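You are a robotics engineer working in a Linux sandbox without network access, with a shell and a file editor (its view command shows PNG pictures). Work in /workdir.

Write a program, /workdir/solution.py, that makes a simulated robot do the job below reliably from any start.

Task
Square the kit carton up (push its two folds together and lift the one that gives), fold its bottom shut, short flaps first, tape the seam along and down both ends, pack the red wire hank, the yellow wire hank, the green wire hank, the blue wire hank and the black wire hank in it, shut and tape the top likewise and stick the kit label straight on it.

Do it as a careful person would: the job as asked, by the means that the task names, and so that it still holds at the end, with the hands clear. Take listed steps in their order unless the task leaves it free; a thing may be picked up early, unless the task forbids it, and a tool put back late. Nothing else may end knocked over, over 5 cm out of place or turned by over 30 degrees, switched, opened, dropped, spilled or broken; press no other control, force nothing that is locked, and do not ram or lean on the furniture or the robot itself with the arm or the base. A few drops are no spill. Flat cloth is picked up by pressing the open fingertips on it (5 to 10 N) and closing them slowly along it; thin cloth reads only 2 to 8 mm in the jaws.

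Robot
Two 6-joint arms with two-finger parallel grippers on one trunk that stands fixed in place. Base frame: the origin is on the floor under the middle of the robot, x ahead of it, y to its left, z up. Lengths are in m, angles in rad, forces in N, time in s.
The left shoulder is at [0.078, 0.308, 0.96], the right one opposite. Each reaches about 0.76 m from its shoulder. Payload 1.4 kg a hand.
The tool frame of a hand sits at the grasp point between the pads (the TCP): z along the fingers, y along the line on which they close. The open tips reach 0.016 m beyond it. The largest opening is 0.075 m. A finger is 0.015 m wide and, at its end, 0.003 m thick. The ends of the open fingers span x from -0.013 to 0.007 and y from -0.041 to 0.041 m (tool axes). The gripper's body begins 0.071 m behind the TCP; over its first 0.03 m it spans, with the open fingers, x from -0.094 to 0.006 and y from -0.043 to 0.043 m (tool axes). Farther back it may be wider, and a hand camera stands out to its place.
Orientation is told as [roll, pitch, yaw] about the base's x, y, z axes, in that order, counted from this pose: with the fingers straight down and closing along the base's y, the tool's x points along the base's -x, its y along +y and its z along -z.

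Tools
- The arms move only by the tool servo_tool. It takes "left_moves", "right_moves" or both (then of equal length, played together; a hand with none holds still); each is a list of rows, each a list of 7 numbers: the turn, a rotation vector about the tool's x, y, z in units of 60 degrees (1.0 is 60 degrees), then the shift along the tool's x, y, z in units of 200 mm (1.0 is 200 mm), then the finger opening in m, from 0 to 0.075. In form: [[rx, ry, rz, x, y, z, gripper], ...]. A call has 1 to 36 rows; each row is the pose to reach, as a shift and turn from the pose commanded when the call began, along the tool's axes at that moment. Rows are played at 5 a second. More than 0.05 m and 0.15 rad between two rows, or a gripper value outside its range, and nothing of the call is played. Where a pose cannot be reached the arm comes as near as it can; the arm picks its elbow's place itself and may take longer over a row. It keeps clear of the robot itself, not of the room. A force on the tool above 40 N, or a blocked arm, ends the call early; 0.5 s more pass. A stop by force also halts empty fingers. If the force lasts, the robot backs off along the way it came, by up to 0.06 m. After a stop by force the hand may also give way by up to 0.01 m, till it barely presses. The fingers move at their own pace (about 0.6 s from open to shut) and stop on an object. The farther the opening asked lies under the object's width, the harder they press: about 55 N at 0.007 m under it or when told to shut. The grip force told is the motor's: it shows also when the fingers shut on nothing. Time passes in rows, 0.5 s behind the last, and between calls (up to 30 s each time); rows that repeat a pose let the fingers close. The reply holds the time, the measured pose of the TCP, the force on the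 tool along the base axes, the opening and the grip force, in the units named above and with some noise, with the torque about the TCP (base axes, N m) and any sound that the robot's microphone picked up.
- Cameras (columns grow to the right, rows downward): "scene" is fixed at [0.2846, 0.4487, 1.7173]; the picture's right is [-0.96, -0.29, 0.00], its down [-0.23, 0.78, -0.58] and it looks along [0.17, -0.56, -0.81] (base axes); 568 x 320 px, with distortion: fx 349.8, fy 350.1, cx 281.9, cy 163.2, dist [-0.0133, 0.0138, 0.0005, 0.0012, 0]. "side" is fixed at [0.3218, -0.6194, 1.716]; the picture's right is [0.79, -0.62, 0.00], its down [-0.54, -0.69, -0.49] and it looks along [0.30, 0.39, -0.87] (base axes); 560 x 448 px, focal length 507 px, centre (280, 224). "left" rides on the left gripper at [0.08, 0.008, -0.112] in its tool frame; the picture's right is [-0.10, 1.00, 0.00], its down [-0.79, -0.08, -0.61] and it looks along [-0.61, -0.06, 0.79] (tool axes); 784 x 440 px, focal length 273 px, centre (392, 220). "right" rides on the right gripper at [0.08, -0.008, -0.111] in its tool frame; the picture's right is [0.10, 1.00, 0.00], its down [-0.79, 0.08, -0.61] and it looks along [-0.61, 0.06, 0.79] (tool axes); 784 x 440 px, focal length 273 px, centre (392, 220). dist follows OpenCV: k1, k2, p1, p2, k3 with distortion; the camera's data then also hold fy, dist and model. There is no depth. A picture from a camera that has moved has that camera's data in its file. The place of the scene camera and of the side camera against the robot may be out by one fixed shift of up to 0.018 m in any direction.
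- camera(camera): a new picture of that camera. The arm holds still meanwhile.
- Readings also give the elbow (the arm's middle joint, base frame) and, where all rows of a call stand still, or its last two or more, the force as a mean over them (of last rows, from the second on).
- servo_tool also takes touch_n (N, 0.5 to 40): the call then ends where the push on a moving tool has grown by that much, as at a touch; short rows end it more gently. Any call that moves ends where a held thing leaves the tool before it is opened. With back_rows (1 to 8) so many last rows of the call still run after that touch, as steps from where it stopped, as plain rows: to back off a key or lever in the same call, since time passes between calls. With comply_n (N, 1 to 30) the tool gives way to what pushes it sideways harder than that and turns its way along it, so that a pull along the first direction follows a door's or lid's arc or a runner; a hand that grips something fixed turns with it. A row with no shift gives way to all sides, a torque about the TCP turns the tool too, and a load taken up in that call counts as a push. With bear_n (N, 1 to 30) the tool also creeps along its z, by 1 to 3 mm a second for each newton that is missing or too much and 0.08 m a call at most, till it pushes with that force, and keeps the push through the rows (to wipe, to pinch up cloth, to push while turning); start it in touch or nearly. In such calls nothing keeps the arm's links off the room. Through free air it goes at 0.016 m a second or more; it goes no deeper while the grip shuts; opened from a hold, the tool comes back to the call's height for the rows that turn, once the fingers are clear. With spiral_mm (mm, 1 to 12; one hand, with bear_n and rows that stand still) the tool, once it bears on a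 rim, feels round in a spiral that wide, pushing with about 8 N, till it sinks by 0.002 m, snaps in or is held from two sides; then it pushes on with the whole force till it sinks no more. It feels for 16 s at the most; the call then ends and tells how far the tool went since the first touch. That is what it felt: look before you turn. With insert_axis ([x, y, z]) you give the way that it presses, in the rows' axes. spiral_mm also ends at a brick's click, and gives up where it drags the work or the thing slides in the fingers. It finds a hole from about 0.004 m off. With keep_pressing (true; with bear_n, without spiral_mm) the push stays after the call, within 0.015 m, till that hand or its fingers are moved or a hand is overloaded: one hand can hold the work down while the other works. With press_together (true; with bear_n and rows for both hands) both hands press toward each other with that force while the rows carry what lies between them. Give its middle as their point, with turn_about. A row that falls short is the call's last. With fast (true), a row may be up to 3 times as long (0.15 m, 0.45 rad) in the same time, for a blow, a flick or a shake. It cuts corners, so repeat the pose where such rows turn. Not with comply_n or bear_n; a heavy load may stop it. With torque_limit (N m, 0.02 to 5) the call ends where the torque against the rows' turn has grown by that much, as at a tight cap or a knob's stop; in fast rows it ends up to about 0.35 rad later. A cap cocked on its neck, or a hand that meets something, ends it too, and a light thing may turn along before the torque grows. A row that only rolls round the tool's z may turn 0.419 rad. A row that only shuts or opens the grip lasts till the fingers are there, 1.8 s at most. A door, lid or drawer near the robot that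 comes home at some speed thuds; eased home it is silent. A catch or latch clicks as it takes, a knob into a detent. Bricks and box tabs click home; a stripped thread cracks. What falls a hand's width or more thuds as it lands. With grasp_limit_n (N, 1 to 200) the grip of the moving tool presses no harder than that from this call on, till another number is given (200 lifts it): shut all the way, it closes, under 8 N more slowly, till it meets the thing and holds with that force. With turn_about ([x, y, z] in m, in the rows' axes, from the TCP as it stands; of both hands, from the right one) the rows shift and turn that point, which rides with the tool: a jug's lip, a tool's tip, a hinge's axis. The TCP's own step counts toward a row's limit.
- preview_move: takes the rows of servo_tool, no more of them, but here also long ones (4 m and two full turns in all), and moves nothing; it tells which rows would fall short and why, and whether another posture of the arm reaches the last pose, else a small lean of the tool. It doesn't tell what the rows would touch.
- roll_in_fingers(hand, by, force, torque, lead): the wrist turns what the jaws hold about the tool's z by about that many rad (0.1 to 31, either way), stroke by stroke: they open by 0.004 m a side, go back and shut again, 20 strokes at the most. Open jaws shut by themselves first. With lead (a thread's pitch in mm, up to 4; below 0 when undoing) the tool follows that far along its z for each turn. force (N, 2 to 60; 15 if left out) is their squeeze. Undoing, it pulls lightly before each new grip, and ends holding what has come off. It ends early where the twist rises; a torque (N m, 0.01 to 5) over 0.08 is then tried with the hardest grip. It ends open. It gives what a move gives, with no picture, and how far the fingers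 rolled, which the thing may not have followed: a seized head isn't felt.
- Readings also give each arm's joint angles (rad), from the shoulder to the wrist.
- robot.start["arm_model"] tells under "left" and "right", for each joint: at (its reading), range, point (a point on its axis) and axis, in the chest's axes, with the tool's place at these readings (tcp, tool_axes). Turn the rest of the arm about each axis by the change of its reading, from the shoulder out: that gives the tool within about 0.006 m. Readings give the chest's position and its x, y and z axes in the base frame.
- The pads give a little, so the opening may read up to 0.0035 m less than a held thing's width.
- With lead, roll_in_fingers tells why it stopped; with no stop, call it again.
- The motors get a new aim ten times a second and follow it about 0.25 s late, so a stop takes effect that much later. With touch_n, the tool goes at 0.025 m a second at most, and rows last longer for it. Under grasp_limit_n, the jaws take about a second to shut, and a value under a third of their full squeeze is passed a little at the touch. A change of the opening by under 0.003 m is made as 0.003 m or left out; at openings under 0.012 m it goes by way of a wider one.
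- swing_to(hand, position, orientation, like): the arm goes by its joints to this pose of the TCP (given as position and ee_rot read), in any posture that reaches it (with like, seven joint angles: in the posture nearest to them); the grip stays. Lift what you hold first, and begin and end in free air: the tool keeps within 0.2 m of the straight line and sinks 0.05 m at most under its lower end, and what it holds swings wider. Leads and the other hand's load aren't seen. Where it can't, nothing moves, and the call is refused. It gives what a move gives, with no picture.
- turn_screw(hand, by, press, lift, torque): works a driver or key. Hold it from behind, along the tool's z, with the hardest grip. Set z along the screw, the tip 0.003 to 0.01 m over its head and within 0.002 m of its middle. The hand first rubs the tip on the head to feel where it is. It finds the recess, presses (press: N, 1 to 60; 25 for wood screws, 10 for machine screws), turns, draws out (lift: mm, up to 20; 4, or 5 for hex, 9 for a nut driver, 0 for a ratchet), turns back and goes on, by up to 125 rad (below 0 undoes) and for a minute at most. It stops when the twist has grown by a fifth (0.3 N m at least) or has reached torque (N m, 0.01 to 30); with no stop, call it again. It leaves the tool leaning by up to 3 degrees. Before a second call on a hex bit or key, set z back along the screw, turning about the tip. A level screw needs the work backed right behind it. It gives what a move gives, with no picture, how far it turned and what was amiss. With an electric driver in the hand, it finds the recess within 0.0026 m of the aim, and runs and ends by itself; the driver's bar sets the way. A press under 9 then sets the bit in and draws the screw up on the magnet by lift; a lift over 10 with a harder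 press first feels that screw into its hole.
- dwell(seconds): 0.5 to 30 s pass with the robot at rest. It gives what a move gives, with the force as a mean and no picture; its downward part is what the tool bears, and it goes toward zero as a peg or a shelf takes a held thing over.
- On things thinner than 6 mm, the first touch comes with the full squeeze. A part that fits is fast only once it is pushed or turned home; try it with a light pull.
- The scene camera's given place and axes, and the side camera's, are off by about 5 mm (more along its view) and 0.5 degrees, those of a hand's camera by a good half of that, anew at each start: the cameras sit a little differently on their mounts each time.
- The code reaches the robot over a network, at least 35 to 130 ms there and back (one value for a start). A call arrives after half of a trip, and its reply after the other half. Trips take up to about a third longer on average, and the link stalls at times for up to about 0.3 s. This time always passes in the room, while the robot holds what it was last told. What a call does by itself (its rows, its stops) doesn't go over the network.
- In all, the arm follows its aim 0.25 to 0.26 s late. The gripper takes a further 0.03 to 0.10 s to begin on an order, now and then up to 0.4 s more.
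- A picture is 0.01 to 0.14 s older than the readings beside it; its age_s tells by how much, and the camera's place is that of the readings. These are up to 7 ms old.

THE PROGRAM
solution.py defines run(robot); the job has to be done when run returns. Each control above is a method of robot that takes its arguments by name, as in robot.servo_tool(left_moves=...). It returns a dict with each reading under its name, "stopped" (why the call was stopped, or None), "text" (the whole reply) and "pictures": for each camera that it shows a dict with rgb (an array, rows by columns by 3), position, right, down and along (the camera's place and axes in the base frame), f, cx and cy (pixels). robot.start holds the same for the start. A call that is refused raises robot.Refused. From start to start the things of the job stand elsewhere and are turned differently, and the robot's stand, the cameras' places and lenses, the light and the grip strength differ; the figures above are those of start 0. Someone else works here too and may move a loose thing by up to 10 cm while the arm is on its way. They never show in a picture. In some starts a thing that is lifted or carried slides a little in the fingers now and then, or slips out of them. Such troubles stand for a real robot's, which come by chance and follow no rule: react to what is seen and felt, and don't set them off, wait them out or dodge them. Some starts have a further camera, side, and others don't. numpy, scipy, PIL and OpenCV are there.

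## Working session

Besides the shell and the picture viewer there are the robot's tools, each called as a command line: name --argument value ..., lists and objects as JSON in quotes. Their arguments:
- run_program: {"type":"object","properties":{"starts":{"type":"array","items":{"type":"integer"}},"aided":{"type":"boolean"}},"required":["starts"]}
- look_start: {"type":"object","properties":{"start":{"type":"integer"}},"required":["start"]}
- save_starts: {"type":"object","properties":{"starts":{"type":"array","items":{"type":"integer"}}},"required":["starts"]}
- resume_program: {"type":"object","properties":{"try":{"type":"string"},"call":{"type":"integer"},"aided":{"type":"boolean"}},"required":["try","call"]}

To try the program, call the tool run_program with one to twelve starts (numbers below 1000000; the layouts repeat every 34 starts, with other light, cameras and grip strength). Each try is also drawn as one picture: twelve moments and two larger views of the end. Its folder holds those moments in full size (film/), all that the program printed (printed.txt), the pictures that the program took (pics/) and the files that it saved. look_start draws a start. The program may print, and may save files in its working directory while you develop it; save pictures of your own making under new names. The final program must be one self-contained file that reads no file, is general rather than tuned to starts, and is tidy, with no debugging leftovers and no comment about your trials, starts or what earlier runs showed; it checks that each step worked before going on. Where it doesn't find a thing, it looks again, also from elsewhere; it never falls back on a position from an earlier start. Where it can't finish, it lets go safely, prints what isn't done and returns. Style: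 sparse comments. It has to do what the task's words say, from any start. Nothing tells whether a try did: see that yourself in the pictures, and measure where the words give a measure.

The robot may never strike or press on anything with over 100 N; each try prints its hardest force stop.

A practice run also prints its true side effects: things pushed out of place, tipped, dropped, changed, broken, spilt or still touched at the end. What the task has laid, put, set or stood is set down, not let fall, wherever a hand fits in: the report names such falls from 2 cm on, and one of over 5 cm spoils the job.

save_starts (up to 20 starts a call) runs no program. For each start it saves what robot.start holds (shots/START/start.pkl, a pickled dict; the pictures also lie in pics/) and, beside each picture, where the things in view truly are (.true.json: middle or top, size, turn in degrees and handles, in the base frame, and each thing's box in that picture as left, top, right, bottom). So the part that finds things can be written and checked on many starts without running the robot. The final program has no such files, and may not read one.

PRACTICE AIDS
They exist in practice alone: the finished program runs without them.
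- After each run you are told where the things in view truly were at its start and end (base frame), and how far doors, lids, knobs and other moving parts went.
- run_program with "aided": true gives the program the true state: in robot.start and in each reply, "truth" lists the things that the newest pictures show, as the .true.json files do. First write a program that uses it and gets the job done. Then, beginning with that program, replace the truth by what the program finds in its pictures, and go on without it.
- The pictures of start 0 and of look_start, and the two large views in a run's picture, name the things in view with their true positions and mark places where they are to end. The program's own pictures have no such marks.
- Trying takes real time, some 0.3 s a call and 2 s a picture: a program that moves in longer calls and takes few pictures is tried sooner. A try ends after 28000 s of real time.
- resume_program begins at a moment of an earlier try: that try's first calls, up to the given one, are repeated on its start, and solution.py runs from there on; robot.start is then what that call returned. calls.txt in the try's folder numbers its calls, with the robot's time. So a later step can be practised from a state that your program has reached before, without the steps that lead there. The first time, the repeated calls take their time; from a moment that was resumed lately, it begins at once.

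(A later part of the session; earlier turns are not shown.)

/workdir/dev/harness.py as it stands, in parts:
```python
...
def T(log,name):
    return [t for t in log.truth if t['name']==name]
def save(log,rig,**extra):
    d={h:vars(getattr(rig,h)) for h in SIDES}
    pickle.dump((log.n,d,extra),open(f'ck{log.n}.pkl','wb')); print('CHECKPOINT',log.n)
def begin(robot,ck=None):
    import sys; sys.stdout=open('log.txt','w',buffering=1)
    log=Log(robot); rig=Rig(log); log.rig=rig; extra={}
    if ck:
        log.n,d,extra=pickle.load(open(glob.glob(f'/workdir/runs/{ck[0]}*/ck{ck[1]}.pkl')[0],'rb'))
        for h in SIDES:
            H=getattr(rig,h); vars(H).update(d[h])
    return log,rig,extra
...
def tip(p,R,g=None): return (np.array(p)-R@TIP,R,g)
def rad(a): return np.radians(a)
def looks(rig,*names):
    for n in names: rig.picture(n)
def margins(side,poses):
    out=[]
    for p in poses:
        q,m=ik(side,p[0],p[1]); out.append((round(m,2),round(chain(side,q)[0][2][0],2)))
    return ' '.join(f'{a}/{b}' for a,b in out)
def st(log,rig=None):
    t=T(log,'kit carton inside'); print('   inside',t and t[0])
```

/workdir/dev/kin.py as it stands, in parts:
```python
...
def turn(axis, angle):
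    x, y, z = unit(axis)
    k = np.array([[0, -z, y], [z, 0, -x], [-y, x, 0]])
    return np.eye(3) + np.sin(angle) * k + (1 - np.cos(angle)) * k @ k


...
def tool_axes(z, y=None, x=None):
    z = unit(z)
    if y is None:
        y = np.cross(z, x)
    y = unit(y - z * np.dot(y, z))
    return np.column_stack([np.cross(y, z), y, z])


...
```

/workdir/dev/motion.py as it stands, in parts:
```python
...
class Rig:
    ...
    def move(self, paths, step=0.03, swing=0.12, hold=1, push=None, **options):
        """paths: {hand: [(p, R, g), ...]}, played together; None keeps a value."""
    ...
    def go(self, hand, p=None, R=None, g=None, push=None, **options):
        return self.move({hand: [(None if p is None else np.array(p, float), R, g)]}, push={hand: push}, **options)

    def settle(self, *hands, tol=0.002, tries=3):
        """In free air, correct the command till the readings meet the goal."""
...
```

View /workdir/out/a.png

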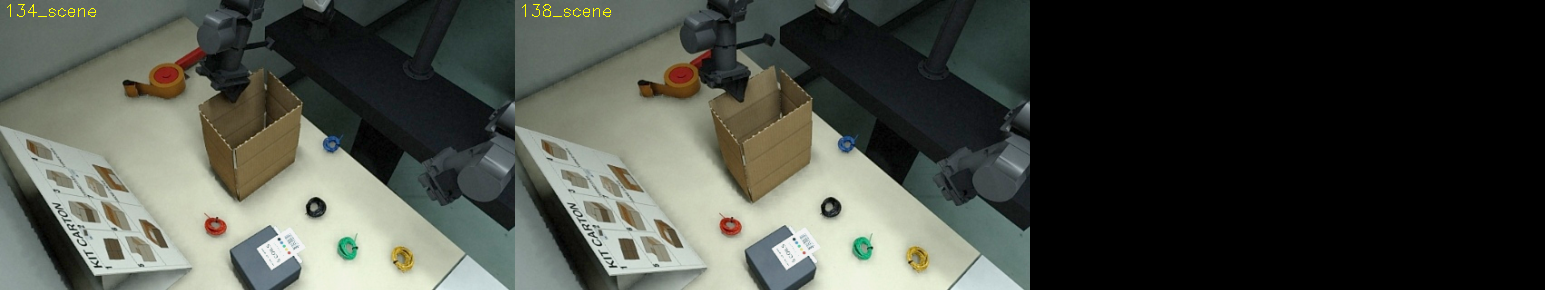

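```bash
cd /workdir; ls; ls dev runs | head -80; cat dev/kin.py dev/motion.py
```

```text
dev
out
pics
runs
shots
solution.py
start0
dev:
__pycache__
ba_gun.py
gunx.py
harness.py
kin.py
ls.py
motion.py
ortho.py
sheet.py
t1.py
t2.py
t3.py
t4.py
t5.py
t6.py

runs:
003_start0
004_start30
005_start9
006_start9
007_start20
008_start20
009_start20
010_start20
011_start20
012_start20
013_start20
014_start20
015_start20
016_start20
017_start20
018_start20
019_start20
020_start20
021_start20
022_start20
023_start20
024_start20
import numpy as np
from scipy.spatial.transform import Rotation

X, Y, Z = np.eye(3)
DOWN = np.diag([-1.0, 1.0, -1.0])
TABLE = 0.74
SIDES = {'left': 1, 'right': -1}
UPPER, FORE, FORE_BEND, WRIST = 0.264, 0.25224, 0.24017, 0.074
WRIST_TO_TCP = np.array([0.044, 0.0, 0.1663])
Q_LOW = np.array([-2.58, -1.536, 0.035, -1.536, -1.536, -2.06])
Q_HIGH = np.array([2.58, 2.059, 3.054, 1.536, 1.536, 2.06])


def vec(*a):
    return np.array(a, float)


def norm(v):
    return float(np.linalg.norm(v))


def unit(v):
    return np.asarray(v, float) / (norm(v) + 1e-12)


def wrap(a):
    return (a + np.pi) % (2 * np.pi) - np.pi


def turn(axis, angle):
    x, y, z = unit(axis)
    k = np.array([[0, -z, y], [z, 0, -x], [-y, x, 0]])
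    return np.eye(3) + np.sin(angle) * k + (1 - np.cos(angle)) * k @ k


def exp_rot(rv):
    return turn(rv, norm(rv))


def log_rot(R):
    return Rotation.from_matrix(R).as_rotvec()


def from_rpy(rpy):
    return Rotation.from_euler('xyz', rpy).as_matrix() @ DOWN


def to_rpy(R):
    return Rotation.from_matrix(R @ DOWN).as_euler('xyz')


def tool_axes(z, y=None, x=None):
    z = unit(z)
    if y is None:
        y = np.cross(z, x)
    y = unit(y - z * np.dot(y, z))
    return np.column_stack([np.cross(y, z), y, z])


def joints_read(side, reading):
    q = np.delete(np.array(reading, float), 2)
    q[4] -= np.pi / 2
    return q * vec(-1, 1, 1, 1, -1, -1) if side == 'left' else q


def joints_told(side, q):
    q = q * vec(-1, 1, 1, 1, -1, -1) if side == 'left' else np.array(q)
    q[4] += np.pi / 2
    return np.insert(q, 2, 0.0).tolist()


def chain(side, q):
    """Shoulder, elbow, two wrist points, the TCP and the tool's axes."""
    out = vec(np.cos(q[0]), np.sin(q[0]), 0)
    pts = [vec(0.06, 0.3 * SIDES[side], 0.96) + 0.02 * out]
    pitch = q[1] + q[2] + q[3]
    for length, a in ((UPPER, q[1]), (FORE, q[1] + q[2] - FORE_BEND), (WRIST, pitch)):
        pts.append(pts[-1] + length * (np.sin(a) * out + np.cos(a) * Z))
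    R = turn(Z, q[0]) @ turn(Y, pitch) @ turn(X, q[4]) @ turn(Z, q[5])
    return pts + [pts[-1] + R @ WRIST_TO_TCP], R


def ik(side, p, R):
    """Joint angles and their least distance from a limit (below 0: out of reach)."""
    w = p - R @ WRIST_TO_TCP - vec(0.06, 0.3 * SIDES[side], 0.96)
    yaw = np.arctan2(w[1], w[0])
    M = turn(Z, -yaw) @ R
    pitch = np.arctan2(M[0, 2], M[2, 2]) % (2 * np.pi)
    r = np.hypot(w[0], w[1]) - 0.02 - WRIST * np.sin(pitch)
    h = w[2] - WRIST * np.cos(pitch)
    d = np.hypot(r, h)
    bend = np.arccos(np.clip((d * d - UPPER ** 2 - FORE ** 2) / (2 * UPPER * FORE), -1, 1))
    q1 = np.arctan2(r, h) - np.arctan2(FORE * np.sin(bend), UPPER + FORE * np.cos(bend))
    q2 = bend + FORE_BEND
    q = vec(yaw, q1, q2, wrap(pitch - q1 - q2), -np.arcsin(np.clip(M[1, 2], -1, 1)),
            np.arctan2(M[1, 0], M[1, 1]))
    return q, min((q - Q_LOW).min(), (Q_HIGH - q).min(), 8 * (UPPER + FORE - d))


def jacobian(side, q):
    pts, R = chain(side, q)
    across = vec(-np.sin(q[0]), np.cos(q[0]), 0)
    axes = [Z, across, across, across, (R @ turn(Z, -q[5]))[:, 0], R[:, 2]]
    pivots = [vec(0.06, 0.3 * SIDES[side], 0), *pts[:4], pts[3]]
    return np.array([[*np.cross(a, pts[4] - c), *a] for a, c in zip(axes, pivots)]).T
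from kin import *

FRICTION_UP = vec(0.008, 0.018, 0.015, 0.020, 0.018, 0.013)
FRICTION_DOWN = vec(-0.007, -0.032, -0.017, -0.021, -0.018, -0.012)
STIFFNESS = vec(80, 80, 80, 10, 10, 10)
OPEN = 0.075


class Failed(Exception):
    pass


class Hand:
    """One arm: its goal (p, R, g), the joint command that makes up for friction and load, and the readings."""

    def __init__(self, side, reply):
        self.side = side
        self.g = OPEN
        self.weight = None
        self.read(reply)
        self.resync()

    def read(self, reply):
        s = self.side
        self.pos = np.array(reply[s + '_position'], float)
        self.rot = from_rpy(reply[s + '_ee_rot'])
        self.q = ik(s, self.pos, self.rot)[0]
        self.force = np.array(reply.get(s + '_mean force', reply[s + '_wrist_force']), float)
        self.opening = reply[s + '_opening']

    def resync(self):
        self.p, self.R = self.pos, self.rot
        self.goal, self.command = self.q.copy(), self.q.copy()
        self.slack, self.trim = np.zeros(6), np.zeros(6)

    def sag(self, q, push=None):
        """Joint offsets that carry what the hand holds and give a push at the TCP."""
        wrench = np.zeros(6)
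        if self.weight:
            newtons, centre = self.weight
            wrench += np.r_[newtons * Z, np.cross(chain(self.side, q)[1] @ centre, newtons * Z)]
        if push is not None:
            wrench[:len(push)] += push
        return jacobian(self.side, q).T @ wrench / STIFFNESS


def blend(a, b, t):
    return (a[0] + (b[0] - a[0]) * t, a[1] @ exp_rot(log_rot(a[1].T @ b[1]) * t), b[2])


def tcp(side, q):
    pts, R = chain(side, q)
    return pts[4], R


class Rig:
    def __init__(self, robot):
        self.robot = robot
        self.left, self.right = Hand('left', robot.start), Hand('right', robot.start)

    def call(self, name, **args):
        reply = getattr(self.robot, name)(**args)
        if 'left_position' in reply:
            self.left.read(reply)
            self.right.read(reply)
        return reply

    def picture(self, camera):
        return self.call('camera', camera=camera)['pictures'][camera]

    def play(self, plans, **options):
        """plans: {hand: [(joint command, opening), ...]}. True if all of it was played."""
        rows = {h: [] for h in plans}
        last = {h: h.command for h in plans}
        for i in range(len(next(iter(plans.values())))):
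            aim = {h: np.clip(plan[i][0], Q_LOW + 0.01, Q_HIGH - 0.01) for h, plan in plans.items()}
            ends = [(tcp(h.side, last[h]), tcp(h.side, aim[h])) for h in plans]
            n = int(max(max(norm(b[0] - a[0]) / 0.046, norm(log_rot(a[1].T @ b[1])) / 0.14) for a, b in ends)) + 1
            for h in plans:
                rows[h] += [(last[h] + (aim[h] - last[h]) * (k + 1) / n, plans[h][i][1]) for k in range(n)]
            last = aim
        total = len(next(iter(rows.values())))
        size = int(np.ceil(total / np.ceil(total / 36)))
        for first in range(0, total, size):
            moves = {}
            for h in plans:
                p0, R0 = tcp(h.side, h.command)
                poses = [(*tcp(h.side, q), g) for q, g in rows[h][first:first + size]]
                moves[h.side + '_moves'] = [[*(log_rot(R0.T @ R) * 3 / np.pi).tolist(), *(R0.T @ (p - p0) * 5).tolist(),
                                             float(g)] for p, R, g in poses]
            reply = self.call('servo_tool', **moves, **options)
            for h in plans:
                h.command, h.g = rows[h][first:first + size][-1]
            if reply['stopped'] or 'out of reach' in reply['text']:
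                for h in plans:
                    h.resync()
                return False
        return True

    def move(self, paths, step=0.03, swing=0.12, hold=1, push=None, **options):
        """paths: {hand: [(p, R, g), ...]}, played together; None keeps a value."""
        poses = {h: [(h.p, h.R, h.g)] for h in paths}
        for i in range(max(map(len, paths.values()))):
            legs = {}
            for h, path in paths.items():
                a = poses[h][-1]
                b = path[i] if i < len(path) else a
                legs[h] = a, tuple(old if new is None else new for old, new in zip(a, b))
            n = max(max(norm(b[0] - a[0]) / step, norm(log_rot(a[1].T @ b[1])) / swing) for a, b in legs.values())
            n = max(1, int(np.ceil(n - 1e-6)))
            for h, (a, b) in legs.items():
                poses[h] += [blend(a, b, (k + 1) / n) for k in range(n)]
        solved = {h: [ik(h.side, p, R) for p, R, g in v[1:]] for h, v in poses.items()}
        for h, v in solved.items():
            worst = int(np.argmin([margin for q, margin in v]))
            if v[worst][1] < -0.03:
                raise Failed(f'the {h.side} hand cannot reach {poses[h][worst + 1][0].round(3)} {v[worst][0].round(2)}')
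        plans = {}
        for h, v in solved.items():
            plans[h] = []
            for (q, margin), (p, R, g) in zip(v, poses[h][1:]):
                h.slack = np.clip(h.slack + 5 * (q - h.goal), FRICTION_DOWN, FRICTION_UP)
                h.goal, h.p, h.R = q, p, R
                plans[h].append((q + h.slack + h.trim + h.sag(q, (push or {}).get(h)), g))
            plans[h] += plans[h][-1:] * hold
        return self.play(plans, **options)

    def go(self, hand, p=None, R=None, g=None, push=None, **options):
        return self.move({hand: [(None if p is None else np.array(p, float), R, g)]}, push={hand: push}, **options)

    def settle(self, *hands, tol=0.002, tries=3):
        """In free air, correct the command till the readings meet the goal."""
        for _ in range(tries):
            plans = {}
            for h in hands:
                if norm(h.pos - h.p) > tol or norm(log_rot(h.rot.T @ h.R)) > 8 * tol:
                    miss = h.goal - h.q
                    lead = h.command - h.q - h.sag(h.goal)
                    lead = np.where(miss > 0.002, np.maximum(lead, h.trim + 0.8 * FRICTION_UP), lead)
                    lead = np.where(miss < -0.002, np.minimum(lead, h.trim + 0.8 * FRICTION_DOWN), lead)
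                    h.slack = np.clip(lead - h.trim, FRICTION_DOWN, FRICTION_UP)
                    h.trim = np.clip(lead - h.slack, -0.06, 0.06)
                    plans[h] = [(h.goal + h.slack + h.trim + h.sag(h.goal), h.g)] * 2
            if not plans:
                return
            self.play(plans)

    def swing(self, hand, p, R):
        reply = self.call('swing_to', hand=hand.side, position=[float(v) for v in p], orientation=to_rpy(R).tolist())
        hand.resync()
        if not reply['stopped']:
            hand.p, hand.R = np.array(p, float), R
            hand.goal = hand.command = ik(hand.side, hand.p, R)[0]
```

```bash
cd /workdir; cat dev/harness.py dev/gunx.py dev/sheet.py; cat solution.py
```

```text
"""Development only: logging, checkpoints."""
import pickle,time,os,glob,json
from motion import *
np.set_printoptions(precision=3,suppress=True,linewidth=200)
STD={'stopped','text','time_s','chest position','chest axes','truth','pictures','taken'}
def short(n): return ''.join(w[0] for w in n.replace('kit carton ','').replace('back','Kack').split()).upper()
def truth_line(tr):
    out=[];ang=[]
    for t in tr or []:
        if t['name']=='kit carton': out.append(f"C{t['centre']} yaw{t.get('yaw')} tilt{t.get('tilt')}")
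        elif 'now' in t: ang.append(f"{short(t['name'])}={t['now']:.0f}") if abs(t['now'])>=0.5 and short(t['name']) not in('KW',) else 0
    return ' '.join(out+sorted(ang))
class Log:
    def __init__(s,robot,n=0):
        s.r=robot;s.start=robot.start;s.Refused=robot.Refused;s.n=n;s.truth=robot.start.get('truth');s.last='';s.rig=None;s.quiet=False
        s.f=open('replies.pkl','wb')
    def __getattr__(s,name):
        def f(**k):
            t=time.time(); s.n+=1
            try: r=getattr(s.r,name)(**k)
            except s.Refused as e:
                print(f'#{s.n} {name} REFUSED',e); raise
            pickle.dump((s.n,name,k,{a:b for a,b in r.items() if a!='pictures'},s.rig and {h:dict(vars(getattr(s.rig,h))) for h in SIDES}),s.f); s.f.flush()
            if r.get('truth'): s.truth=r['truth']
            if name=='camera':
                p=r['pictures'][k['camera']]
                import cv2
                cv2.imwrite(f"c{s.n:03d}_{k['camera']}.jpg",p['rgb'][:,:,::-1],[1,97])
                pickle.dump({a:b for a,b in p.items() if a!='rgb'},open(f"c{s.n:03d}_{k['camera']}.pkl",'wb'))
                print(f"#{s.n} cam {k['camera']} ({time.time()-t:.1f}s)"); return r
            o=f"#{s.n} t{r.get('time_s')} "+('' if name=='servo_tool' else name)
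            for h in SIDES:
                if h+'_moves' in k or k.get('hand')==h or name=='dwell':
                    if h+'_position' not in r: continue
                    o+=f" {h[0].upper()}{np.array(r[h+'_position'])}{np.array(r[h+'_ee_rot']).round(2)} F{np.array(r.get(h+'_mean force',r[h+'_wrist_force'])).round()} o{r[h+'_opening']}"
                    H=s.rig and getattr(s.rig,h)
                    if H and h+'_moves' in k:
                        P,R=H.p,H.R
                        o+=f" e{((np.array(r[h+'_position'])-P)*1000).round().astype(int)}{np.degrees(log_rot(from_rpy(r[h+'_ee_rot'])@R.T)).round().astype(int)}"
            ex={a:b for a,b in r.items() if a not in STD and not a.startswith(('left_','right_')) and 'joints allow' not in a}
            if r.get('stopped'): o+=f" STOP {r['stopped']}"
            if ex: o+=f" {ex}"
            tl=truth_line(r.get('truth'))
            if tl!=s.last: o+='\n      '+tl; s.last=tl
            import re
            print(re.sub(r'(?<=\S) +(?=[\d\]-])',' ',o).replace('[ ','['),flush=True); return r
        return f
def T(log,name):
    return [t for t in log.truth if t['name']==name]
def save(log,rig,**extra):
    d={h:vars(getattr(rig,h)) for h in SIDES}
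    pickle.dump((log.n,d,extra),open(f'ck{log.n}.pkl','wb')); print('CHECKPOINT',log.n)
def begin(robot,ck=None):
    import sys; sys.stdout=open('log.txt','w',buffering=1)
    log=Log(robot); rig=Rig(log); log.rig=rig; extra={}
    if ck:
        log.n,d,extra=pickle.load(open(glob.glob(f'/workdir/runs/{ck[0]}*/ck{ck[1]}.pkl')[0],'rb'))
        for h in SIDES:
            H=getattr(rig,h); vars(H).update(d[h])
    return log,rig,extra
def look_pose(side,target,along,dist,right=None):
    """tool pose whose camera looks along `along` at target (target seen in upper part of the picture)."""
    z=unit(along); R=tool_axes(z,y=np.cross(z,-X) if right is None else right)
    return np.array(target)-R@vec(0.08,0,-0.112)-dist*z,R
def view(side,target,az,el,dist,tilt=0.3,rolls=np.linspace(-3.1,3.1,32)):
    """camera at azimuth az, elevation el (deg) from the target"""
    az,el=np.radians([az,el]); d=-vec(np.cos(el)*np.cos(az),np.cos(el)*np.sin(az),np.sin(el))
    best=None
    for r in rolls:
        R=tool_axes(d,y=np.cross(d,Z+0.01*X))@turn(Z,r)@turn(Y,tilt)
        p=np.array(target)-d*dist-R@vec(0.08,0,-0.112)
        low=min((p+R@vec(*c))[2] for c in [(0,.04,.016),(0,-.04,.016),(-.094,.045,-.07),(-.094,-.045,-.07),(.1,0,-.11)])
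        m=ik(side,p,R)[1]-0.05*abs(R[:,1]@Y-1)
        if best is None or min(m,0.3)+min(0,low-0.82)*5>best[0]: best=(min(m,0.3)+min(0,low-0.82)*5,p,R,low)
    return best

def carton_truth(log):
    t=T(log,'kit carton')[0]; a=np.radians(t['yaw']); u=vec(np.cos(a),np.sin(a),0)
    return vec(*t['centre'][:2],TABLE),u,np.cross(Z,u)
def wall(log):
    for t in log.truth or []:
        if t['name'] in('kit carton left wall','kit carton right wall'): return t['now']
        if t['name']=='kit carton back wall': return 180-t['now']
    return -1
TIP=vec(-0.003,0,0.016)
def tip(p,R,g=None): return (np.array(p)-R@TIP,R,g)
def rad(a): return np.radians(a)
def looks(rig,*names):
    for n in names: rig.picture(n)
def margins(side,poses):
    out=[]
    for p in poses:
        q,m=ik(side,p[0],p[1]); out.append((round(m,2),round(chain(side,q)[0][2][0],2)))
    return ' '.join(f'{a}/{b}' for a,b in out)
def st(log,rig=None):
    t=T(log,'kit carton inside'); print('   inside',t and t[0])
from harness import *
ROLLER=vec(.105,-.062,.028); GRIP=vec(-.095,-.026,.026)
f=np.radians(40); Rt=tool_axes(vec(np.sin(f),0,-np.cos(f)),y=Y)
def gun_axes(d,att):
    a=np.radians(att); e1=-np.cos(a)*Z-np.sin(a)*d; e2=np.sin(a)*Z-np.cos(a)*d
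    return np.column_stack([e1,e2,np.cross(e1,e2)])
def gun(log):
    t=[t for t in log.truth if 'tape' in t['name']]; print('   ',t); return t
def pose(roller,att=37,d=-X):
    G=gun_axes(d,att); return (roller+G@(GRIP-ROLLER),G@Rt,None)
def press(F,att=37,d=-X):
    return np.r_[F,np.cross(gun_axes(d,att)@(ROLLER-GRIP),F)]
import sys,cv2,numpy as np,glob,os
# sheet.py run cols scale n1 n2 ...   (hand pictures are turned upright)
run=sorted(glob.glob(f'/workdir/runs/{sys.argv[1]}*'))[-1]; cols=int(sys.argv[2]); sc=float(sys.argv[3])
sel=sys.argv[4:]
fs=sorted(glob.glob(run+'/c*.jpg'),key=lambda f:int(os.path.basename(f)[1:].split('_')[0]))
def ok(f):
    b=os.path.basename(f); n=int(b[1:].split('_')[0])
    cams=[s for s in sel if s.isalpha()]; nums=[s for s in sel if not s.isalpha()]
    if cams and not any(c in b for c in cams): return False
    if not nums: return True
    for s in nums:
        a=s.split('-')
        if int(a[0])<=n<=int(a[-1]): return True
ims=[]
for f in filter(ok,fs):
    im=cv2.imread(f)
    if 'left' in f or 'right' in f: im=im[::-1,::-1]
    m=np.percentile(im,97); im=(np.clip(im/max(m,60),0,1.1)**0.8*225).astype('u1')
    k=min(784/im.shape[1],440/im.shape[0])*sc
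    im=cv2.resize(im,None,fx=k,fy=k,interpolation=cv2.INTER_AREA if k<1 else cv2.INTER_CUBIC)
    cv2.putText(im,os.path.basename(f)[1:-4],(4,16),0,0.55,(0,255,255),1); ims.append(im)
H=max(i.shape[0] for i in ims);W=max(i.shape[1] for i in ims)
ims=[cv2.copyMakeBorder(i,0,H-i.shape[0],0,W-i.shape[1],0) for i in ims]
while len(ims)%cols: ims.append(ims[0]*0)
cv2.imwrite('/workdir/out/a.png',np.vstack([np.hstack(ims[i:i+cols]) for i in range(0,len(ims),cols)]))
print(run,len(ims))
import sys; sys.path.insert(0,'/workdir/dev')
from harness import *
def run(robot):
    log,rig,_=begin(robot,('023',132)); R=rig.right; L=rig.left
    rig.move({R:[(R.pos,None,0.03)]},hold=2)
    looks(rig,'scene'); st(log)
    t=T(log,'kit carton inside')[0]; c=vec(*t['top'][:2],0.8975); s=vec(1,0,0); w=Y
    lean=rad(15); Rr=turn(X,lean)@tool_axes(vec(0.3,0,-1),y=Y)
    pr=c-0.072*w+0.004*Z+turn(X,lean)@(0.052*Z)
    rig.move({R:[(pr-0.01*Z*0+0.007*w,Rr,0.04)]}); rig.go(R,g=0,hold=2); rig.go(R,pr)
    looks(rig,'scene'); st(log)
    save(log,rig)
    for e,pitch in((-1,0.0),(1,0.4)):
        Rl=turn(X,rad(-18))@tool_axes(vec(pitch,0,-1),y=Y)
        H=c+e*0.1*s+0.015*w
        arc=lambda a,r=0.048: H+r*(Z*np.cos(rad(a))-e*s*np.sin(rad(a)))+0.008*(e*s*np.cos(rad(a))+Z*np.sin(rad(a)))
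        rig.move({L:[tip(arc(-20)+0.07*Z,Rl,0),tip(arc(-20),Rl)]}); rig.settle(L)
        looks(rig,'left')
        for top in (90,120,150):
            rig.move({L:[tip(arc(a),Rl) for a in np.arange(-20 if top==90 else top-50,top+1,10)]},step=0.015)
            rig.move({L:[tip(arc(a),Rl) for a in np.arange(top,top-71,-10)]},step=0.015)
        rig.go(L,L.p+0.09*Z)
        looks(rig,'left','scene')
    save(log,rig)
```

```bash
cd /workdir; cat runs/024_start20/log.txt; python dev/sheet.py 024 2 0.8; ls runs/023_start20 | head -50; tail -30 runs/023_start20/log.txt
```

```text
#133 t218.5  R[0.477 -0.193 0.954][-0.01 -0.42 0.02] F[-11. -2. -4.] o0.0295 e[4 -2 -12][-1 1 1] {'stops so far': 2}
      C[0.479, -0.046, 0.856] yaw-179.0 tilt90 FBF=1 KBF=-6 KTF=-0 LW=85 RW=85
#134 cam scene (1.1s)
   inside {'name': 'kit carton inside', 'top': [0.48, -0.118, 0.896], 'size': [0.188, 0.128], 'yaw': -179.0}
#135 t220.1  R[0.483 -0.2 0.94 ][0.27 -0.27 -0.07] F[-14. -2. -4.] o0.0397 e[3 -3 -12][0 1 1] {'stops so far': 2}
#136 t221.5  R[0.483 -0.198 0.941][0.28 -0.26 -0.06] F[-13. -1. -1.] o0.0025 e[3 -2 -11][0 1 1] {'stops so far': 2}
      C[0.486, -0.042, 0.869] yaw179.0 tilt95 FBF=1 KBF=-10 KTF=-0 LW=83 RW=83
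#137 t222.6  R[0.484 -0.205 0.941][0.27 -0.27 -0.06] F[-1. 2. 1.] o0.0025 e[4 -1 -11][0 1 1] {'stops so far': 2}
      C[0.488, -0.049, 0.869] yaw179.0 tilt95 FBF=1 KBF=-10 KTF=-0 LW=83 RW=83
#138 cam scene (1.2s)
   inside {'name': 'kit carton inside', 'top': [0.487, -0.123, 0.902], 'size': [0.188, 0.128], 'yaw': 179.0}
CHECKPOINT 138
/workdir/runs/024_start20 2
c118_right.jpg
c118_right.pkl
c119_scene.jpg
c119_scene.pkl
c124_right.jpg
c124_right.pkl
c127_scene.jpg
c127_scene.pkl
c128_right.jpg
c128_right.pkl
c131_scene.jpg
c131_scene.pkl
c132_right.jpg
c132_right.pkl
calls.txt
ck124.pkl
ck132.pkl
film
film.png
log.txt
pics
printed.txt
replies.pkl
solution.py
#114 t193.9  L[0.33 0.251 0.975][-0.46 -0.29 0.01] F[-7. -2. -3.] o0.0 e[0 1 -5][0 0 0] {'stops so far': 2}
      C[0.512, -0.095, 0.742] yaw-85.0 tilt0 KTF=-1 RW=81
0.22/0.19 0.34/0.21 0.83/0.29 0.15/0.41 0.52/0.4 0.7/0.4
#115 t199.2  R[0.378 -0.14 0.894][-1.05 -0.24 2.04] F[0. -1. 4.] o0.0499 e[-7 3 -3][0 2 1] {'stops so far': 2}
      C[0.516, -0.094, 0.742] yaw-85.0 tilt0 KTF=-1 LW=81 RW=81
#116 t200.2  R[0.385 -0.141 0.902][-1.1 -0.21 2.04] F[-0. -1. 6.] o0.0499 e[1 2 4][0 -1 0] {'stops so far': 2}
#117 t201.2  R[0.385 -0.142 0.898][-1.1 -0.21 2.05] F[-1. 1. 6.] o0.0499 e[0 1 1][0 -1 0] {'stops so far': 2}
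#118 cam right (1.6s)
#119 cam scene (1.4s)
#120 t203.0  R[0.413 -0.123 0.886][-1.09 -0.21 2.05] F[-5. -4. 6.] o0.0499 e[-2 1 -1][0 0 0] {'stops so far': 2}
#121 t204.0  R[0.416 -0.123 0.89 ][-1.11 -0.21 2.04] F[-0. -0. -8.] o0.0499 e[2 0 3][0 -1 0] {'stops so far': 2}
#122 t205.1  R[0.415 -0.121 0.889][-1.1 -0.21 2.05] F[1. -2. -7.] o0.0499 e[1 2 2][0 -1 0] {'stops so far': 2}
#123 t206.1  R[0.415 -0.124 0.887][-1.09 -0.21 2.04] F[-0. 1. -8.] o0.0499 e[1 0 0][0 0 0] {'stops so far': 2}
#124 cam right (1.3s)
CHECKPOINT 124
#125 t208.1  R[0.428 -0.119 0.918][-1.19 -0.2 2.06] F[-1. 0. -2.] o0.0028 e[14 5 31][2 -5 0] {'stops so far': 2}
      C[0.521, -0.081, 0.746] yaw-89.0 tilt3 FBF=1 KBF=-22 KTF=-1 LW=75 RW=75
#126 t211.1  R[0.423 -0.123 0.996][0.01 -0.44 1.67] F[-12. -3. -7.] o0.0025 e[9 0 -11][0 0 1] {'stops so far': 2}
      C[0.287, -0.106, 0.869] yaw-85.0 tilt82 FBF=1 KBF=-9 KTF=-1 LW=74 RW=74
#127 cam scene (1.4s)
#128 cam right (1.8s)
   inside {'name': 'kit carton inside', 'top': [0.351, -0.096, 0.919], 'size': [0.188, 0.128], 'yaw': -85.0}
#129 t215.2  R[0.465 -0.189 0.99 ][0. -0.41 0.03] F[-12. -3. -6.] o0.0025 e[5 1 -10][0 2 2] {'stops so far': 2}
      C[0.481, -0.054, 0.867] yaw-179.0 tilt84 FBF=1 KBF=-6 KTF=-1 LW=76 RW=76
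#130 t217.0  R[0.473 -0.191 0.966][0.01 -0.48 0. ] F[3. 1. 10.] o0.0025 e[13 -1 11][1 -3 0] {'stops so far': 2}
      C[0.481, -0.047, 0.861] yaw180.0 tilt90 FBF=1 KBF=-1 KTF=-0 LW=85 RW=85
#131 cam scene (1.2s)
#132 cam right (1.2s)
   inside {'name': 'kit carton inside', 'top': [0.483, -0.119, 0.9], 'size': [0.188, 0.128], 'yaw': 180.0}
CHECKPOINT 132
```

View /workdir/out/a.png

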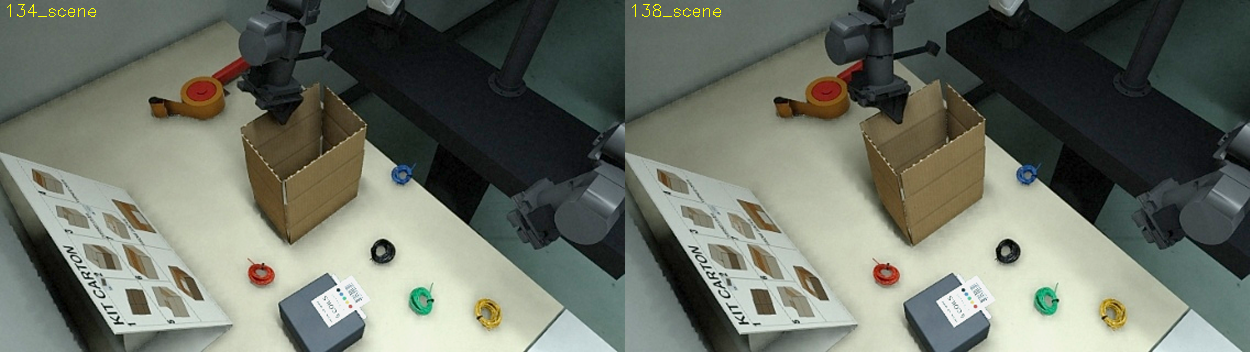

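```bash
cd /workdir; cat > dev/t7.py <<'E'
from harness import *
c=vec(.48,-.118,.8975)
for lean in (0,15,25):
  for pit in (0.2,0.45,0.7):
    Rl=turn(X,rad(-lean))@tool_axes(vec(pit,0,-1),y=Y)
    p=c+0.072*Y+turn(X,rad(-lean))@(0.05*Z)
    print('L',lean,pit,margins('left',[(p+0.05*Z,Rl),(p,Rl)]))
for e in (-1,1):
  for pit in (-0.2,0,0.2,0.4,0.6):
   for yaw in (0,):
    R=turn(Z,rad(yaw))@tool_axes(vec(pit,0,-1),y=Y)
    H=c+e*0.1*X
    arc=lambda a,r=0.048: H+r*(Z*np.cos(rad(a))-e*X*np.sin(rad(a)))+0.008*(e*X*np.cos(rad(a))+Z*np.sin(rad(a)))
    print('R',e,pit,yaw,margins('right',[tip(arc(-20)+0.04*Z,R)]+[tip(arc(a),R) for a in (-20,30,90,150)]))
E
cd dev; python t7.py
```

```text
L 0 0.2 -0.61/0.43 -0.43/0.44
L 0 0.45 -0.3/0.41 -0.11/0.42
L 0 0.7 -0.02/0.39 0.17/0.4
L 15 0.2 -0.25/0.45 -0.07/0.47
L 15 0.45 0.07/0.42 0.27/0.42
L 15 0.7 0.35/0.39 0.55/0.39
L 25 0.2 -0.01/0.46 0.17/0.47
L 25 0.45 0.33/0.42 0.52/0.42
L 25 0.7 0.61/0.38 0.8/0.38
R -1 -0.2 0 -0.19/0.44 -0.01/0.44 -0.18/0.49 -0.19/0.52 0.11/0.5
R -1 0 0 0.05/0.4 0.22/0.4 0.12/0.44 0.19/0.47 0.4/0.45
R -1 0.2 0 0.28/0.35 0.44/0.35 0.38/0.39 0.48/0.42 0.68/0.4
R -1 0.4 0 0.48/0.31 0.63/0.31 0.61/0.35 0.73/0.38 0.92/0.36
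R -1 0.6 0 0.65/0.27 0.81/0.27 0.81/0.31 0.96/0.34 1.03/0.32
R 1 -0.2 0 -1.41/0.54 -1.29/0.55 -1.01/0.54 -0.68/0.54 -0.71/0.56
R 1 0 0 -1.1/0.53 -0.97/0.54 -0.69/0.53 -0.36/0.53 -0.37/0.55
R 1 0.2 0 -0.76/0.51 -0.62/0.53 -0.35/0.52 -0.02/0.52 -0.01/0.54
R 1 0.4 0 -0.43/0.51 -0.28/0.52 -0.02/0.51 0.32/0.48 0.34/0.5
R 1 0.6 0 -0.12/0.5 0.03/0.51 0.29/0.47 0.62/0.44 0.65/0.46
```

```bash
cd /workdir; cat > solution.py <<'E'
import sys; sys.path.insert(0,'/workdir/dev')
from harness import *
def run(robot):
    log,rig,_=begin(robot,('023',132)); R=rig.right; L=rig.left
    rig.move({R:[(R.pos,None,0.03)]},hold=2)
    looks(rig,'scene'); st(log)
    t=T(log,'kit carton inside')[0]; c=vec(*t['top'][:2],0.8975)
    lean=turn(X,rad(-18)); Rl=lean@tool_axes(vec(0.5,0,-1),y=Y)
    pl=c+0.072*Y+0.052*Z
    Rr=tool_axes(vec(0.15,0,-1),y=Y)
    rig.move({R:[(R.p+0.05*Z,None,None),(vec(c[0]-0.12,c[1]-0.01,1.0),Rr,0)],L:[(None,None,0.05),(pl+0.05*Z+0.015*Y-0.02*X,Rl,0.05)]})
    rig.settle(L)
    rig.go(L,pl); rig.go(L,g=0,hold=2)
    looks(rig,'scene','left'); st(log)
    save(log,rig)
    for e in (-1,1):
        H=c+e*0.1*X-0.01*Y
        def arc(a,r=0.05):
            pit=0.15 if e<0 else np.interp(a,[0,90],[0.7,0.3])
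            return tip(H+r*(Z*np.cos(rad(a))-e*X*np.sin(rad(a)))+0.008*(e*X*np.cos(rad(a))+Z*np.sin(rad(a))),tool_axes(vec(pit,0,-1),y=Y),0)
        a0=arc(-20)
        rig.move({R:[(a0[0]+0.04*Z,a0[1],0),a0]}); rig.settle(R)
        for top in (90,120,150):
            rig.move({R:[arc(a) for a in np.arange(-20 if top==90 else top-60,top+1,10)]},step=0.015)
            rig.move({R:[arc(a) for a in np.arange(top,top-71,-10)]},step=0.015)
        rig.go(R,vec(R.p[0],R.p[1],0.99))
        looks(rig,'right','scene')
    save(log,rig)
E
```

```text
(no output)
```

resume_program --try "runs/023_start20" --call 132 --aided true

```text
start 20: the program ran to its end; ended at 245 s after 31 calls; force stops 0; side effects: kit carton front bottom is still touched; kit carton right bottom is still touched; picture: runs/025_start20/film.png
truly, at the start (base frame, m): kit carton middle [0.497, -0.132, 0.742], turned -83.0 degrees; wire hank middle [0.654, -0.028, 0.753], turned -131.0 degrees; kit carton inside top [0.458, -0.137, 0.813], turned -83.0 degrees; wire hank middle [0.385, 0.316, 0.753], turned -86.0 degrees; wire hank middle [0.45, 0.219, 0.753], turned 1.0 degrees; wire hank middle [0.305, -0.012, 0.753], turned -104.0 degrees; wire hank middle [0.444, 0.095, 0.753], turned 32.0 degrees; kit label middle [0.598, 0.134, 0.815], turned -96.0 degrees; kit carton left bottom flap middle [0.416, -0.112, 0.748], turned to 0.0 degrees (shut 90.0, open 0.0); kit carton front bottom flap middle [0.416, -0.142, 0.742], turned to 0.0 degrees (shut 90.0, open 0.0); kit carton back bottom flap middle [0.434, -0.281, 0.751], turned to 0.0 degrees (shut 90.0, open 0.0); kit carton left wall middle [0.493, -0.102, 0.748], turned to 2.0 degrees (shut 90.0, open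 0.0); kit carton right bottom flap middle [0.442, -0.31, 0.744], turned to -0.0 degrees (shut 90.0, open 0.0); kit carton back wall middle [0.515, -0.27, 0.751], turned to 178.0 degrees (shut 90.0, open 0.0); kit carton right wall middle [0.518, -0.3, 0.744], turned to 2.0 degrees (shut 90.0, open 0.0); kit carton left top flap middle [0.57, -0.092, 0.748], turned to 0.0 degrees (shut 90.0, open 0.0)
truly, at the end (base frame, m): kit carton middle [0.483, -0.046, 0.855], turned -178.0 degrees; wire hank middle [0.666, -0.028, 0.753], turned -138.0 degrees; kit carton inside top [0.486, -0.11, 0.905], turned -178.0 degrees; wire hank middle [0.385, 0.316, 0.753], turned -86.0 degrees; wire hank middle [0.45, 0.219, 0.753], turned 1.0 degrees; wire hank middle [0.259, -0.021, 0.753], turned -88.0 degrees; wire hank middle [0.444, 0.095, 0.753], turned 32.0 degrees; kit label middle [0.598, 0.134, 0.815], turned -96.0 degrees; kit carton front bottom flap middle [0.482, -0.03, 0.934], turned to -4.5 degrees (shut 90.0, open 0.0); kit carton right bottom flap middle [0.404, -0.11, 0.935], turned to -36.8 degrees (shut 90.0, open 0.0); kit carton right wall middle [0.423, -0.109, 0.864], turned to 123.2 degrees (shut 90.0, open 0.0); kit carton back bottom flap middle [0.564, -0.152, 0.955], turned to -5.5 degrees (shut 90.0, open 0.0); kit carton left bottom flap middle [0.625, -0.087, 0.941], turned to 0.0 degrees (shut 90.0, open 0.0); kit carton front top flap middle [0.484, -0.062, 0.775], turned to 4.3 degrees (shut 90.0, open 0.0); kit carton back wall middle [0.565, -0.162, 0.875], turned to 56.8 degrees (shut 90.0, open 0.0); kit carton left wall middle [0.626, -0.099, 0.865], turned to 123.2 degrees (shut 90.0, open 0.0)
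truly, parts that move: kit carton left bottom flap turns from 90 (shut) to 0 (open) degrees: 0 at the start, 0 to 0 on the way, 0 at the end; kit carton front bottom flap turns from 90 (shut) to 0 (open) degrees: 0 at the start, -9.2 to 0.8 on the way, -4.5 at the end; kit carton back bottom flap turns from 90 (shut) to 0 (open) degrees: 0 at the start, -5.5 to 0 on the way, -5.5 at the end; kit carton left wall turns from 90 (shut) to 0 (open) degrees: 2 at the start, 2 to 123.2 on the way, 123.2 at the end; kit carton right bottom flap turns from 90 (shut) to 0 (open) degrees: -0 at the start, -63.9 to 0.1 on the way, -36.8 at the end; kit carton back wall turns from 90 (shut) to 0 (open) degrees: 178 at the start, 56.8 to 178 on the way, 56.8 at the end; kit carton right wall turns from 90 (shut) to 0 (open) degrees: 2 at the start, 2 to 123.2 on the way, 123.2 at the end; kit carton left top flap turns from 90 (shut) to 0 (open) degrees: 0 at the start, 0 to 0 on the way, 0 at the end
```

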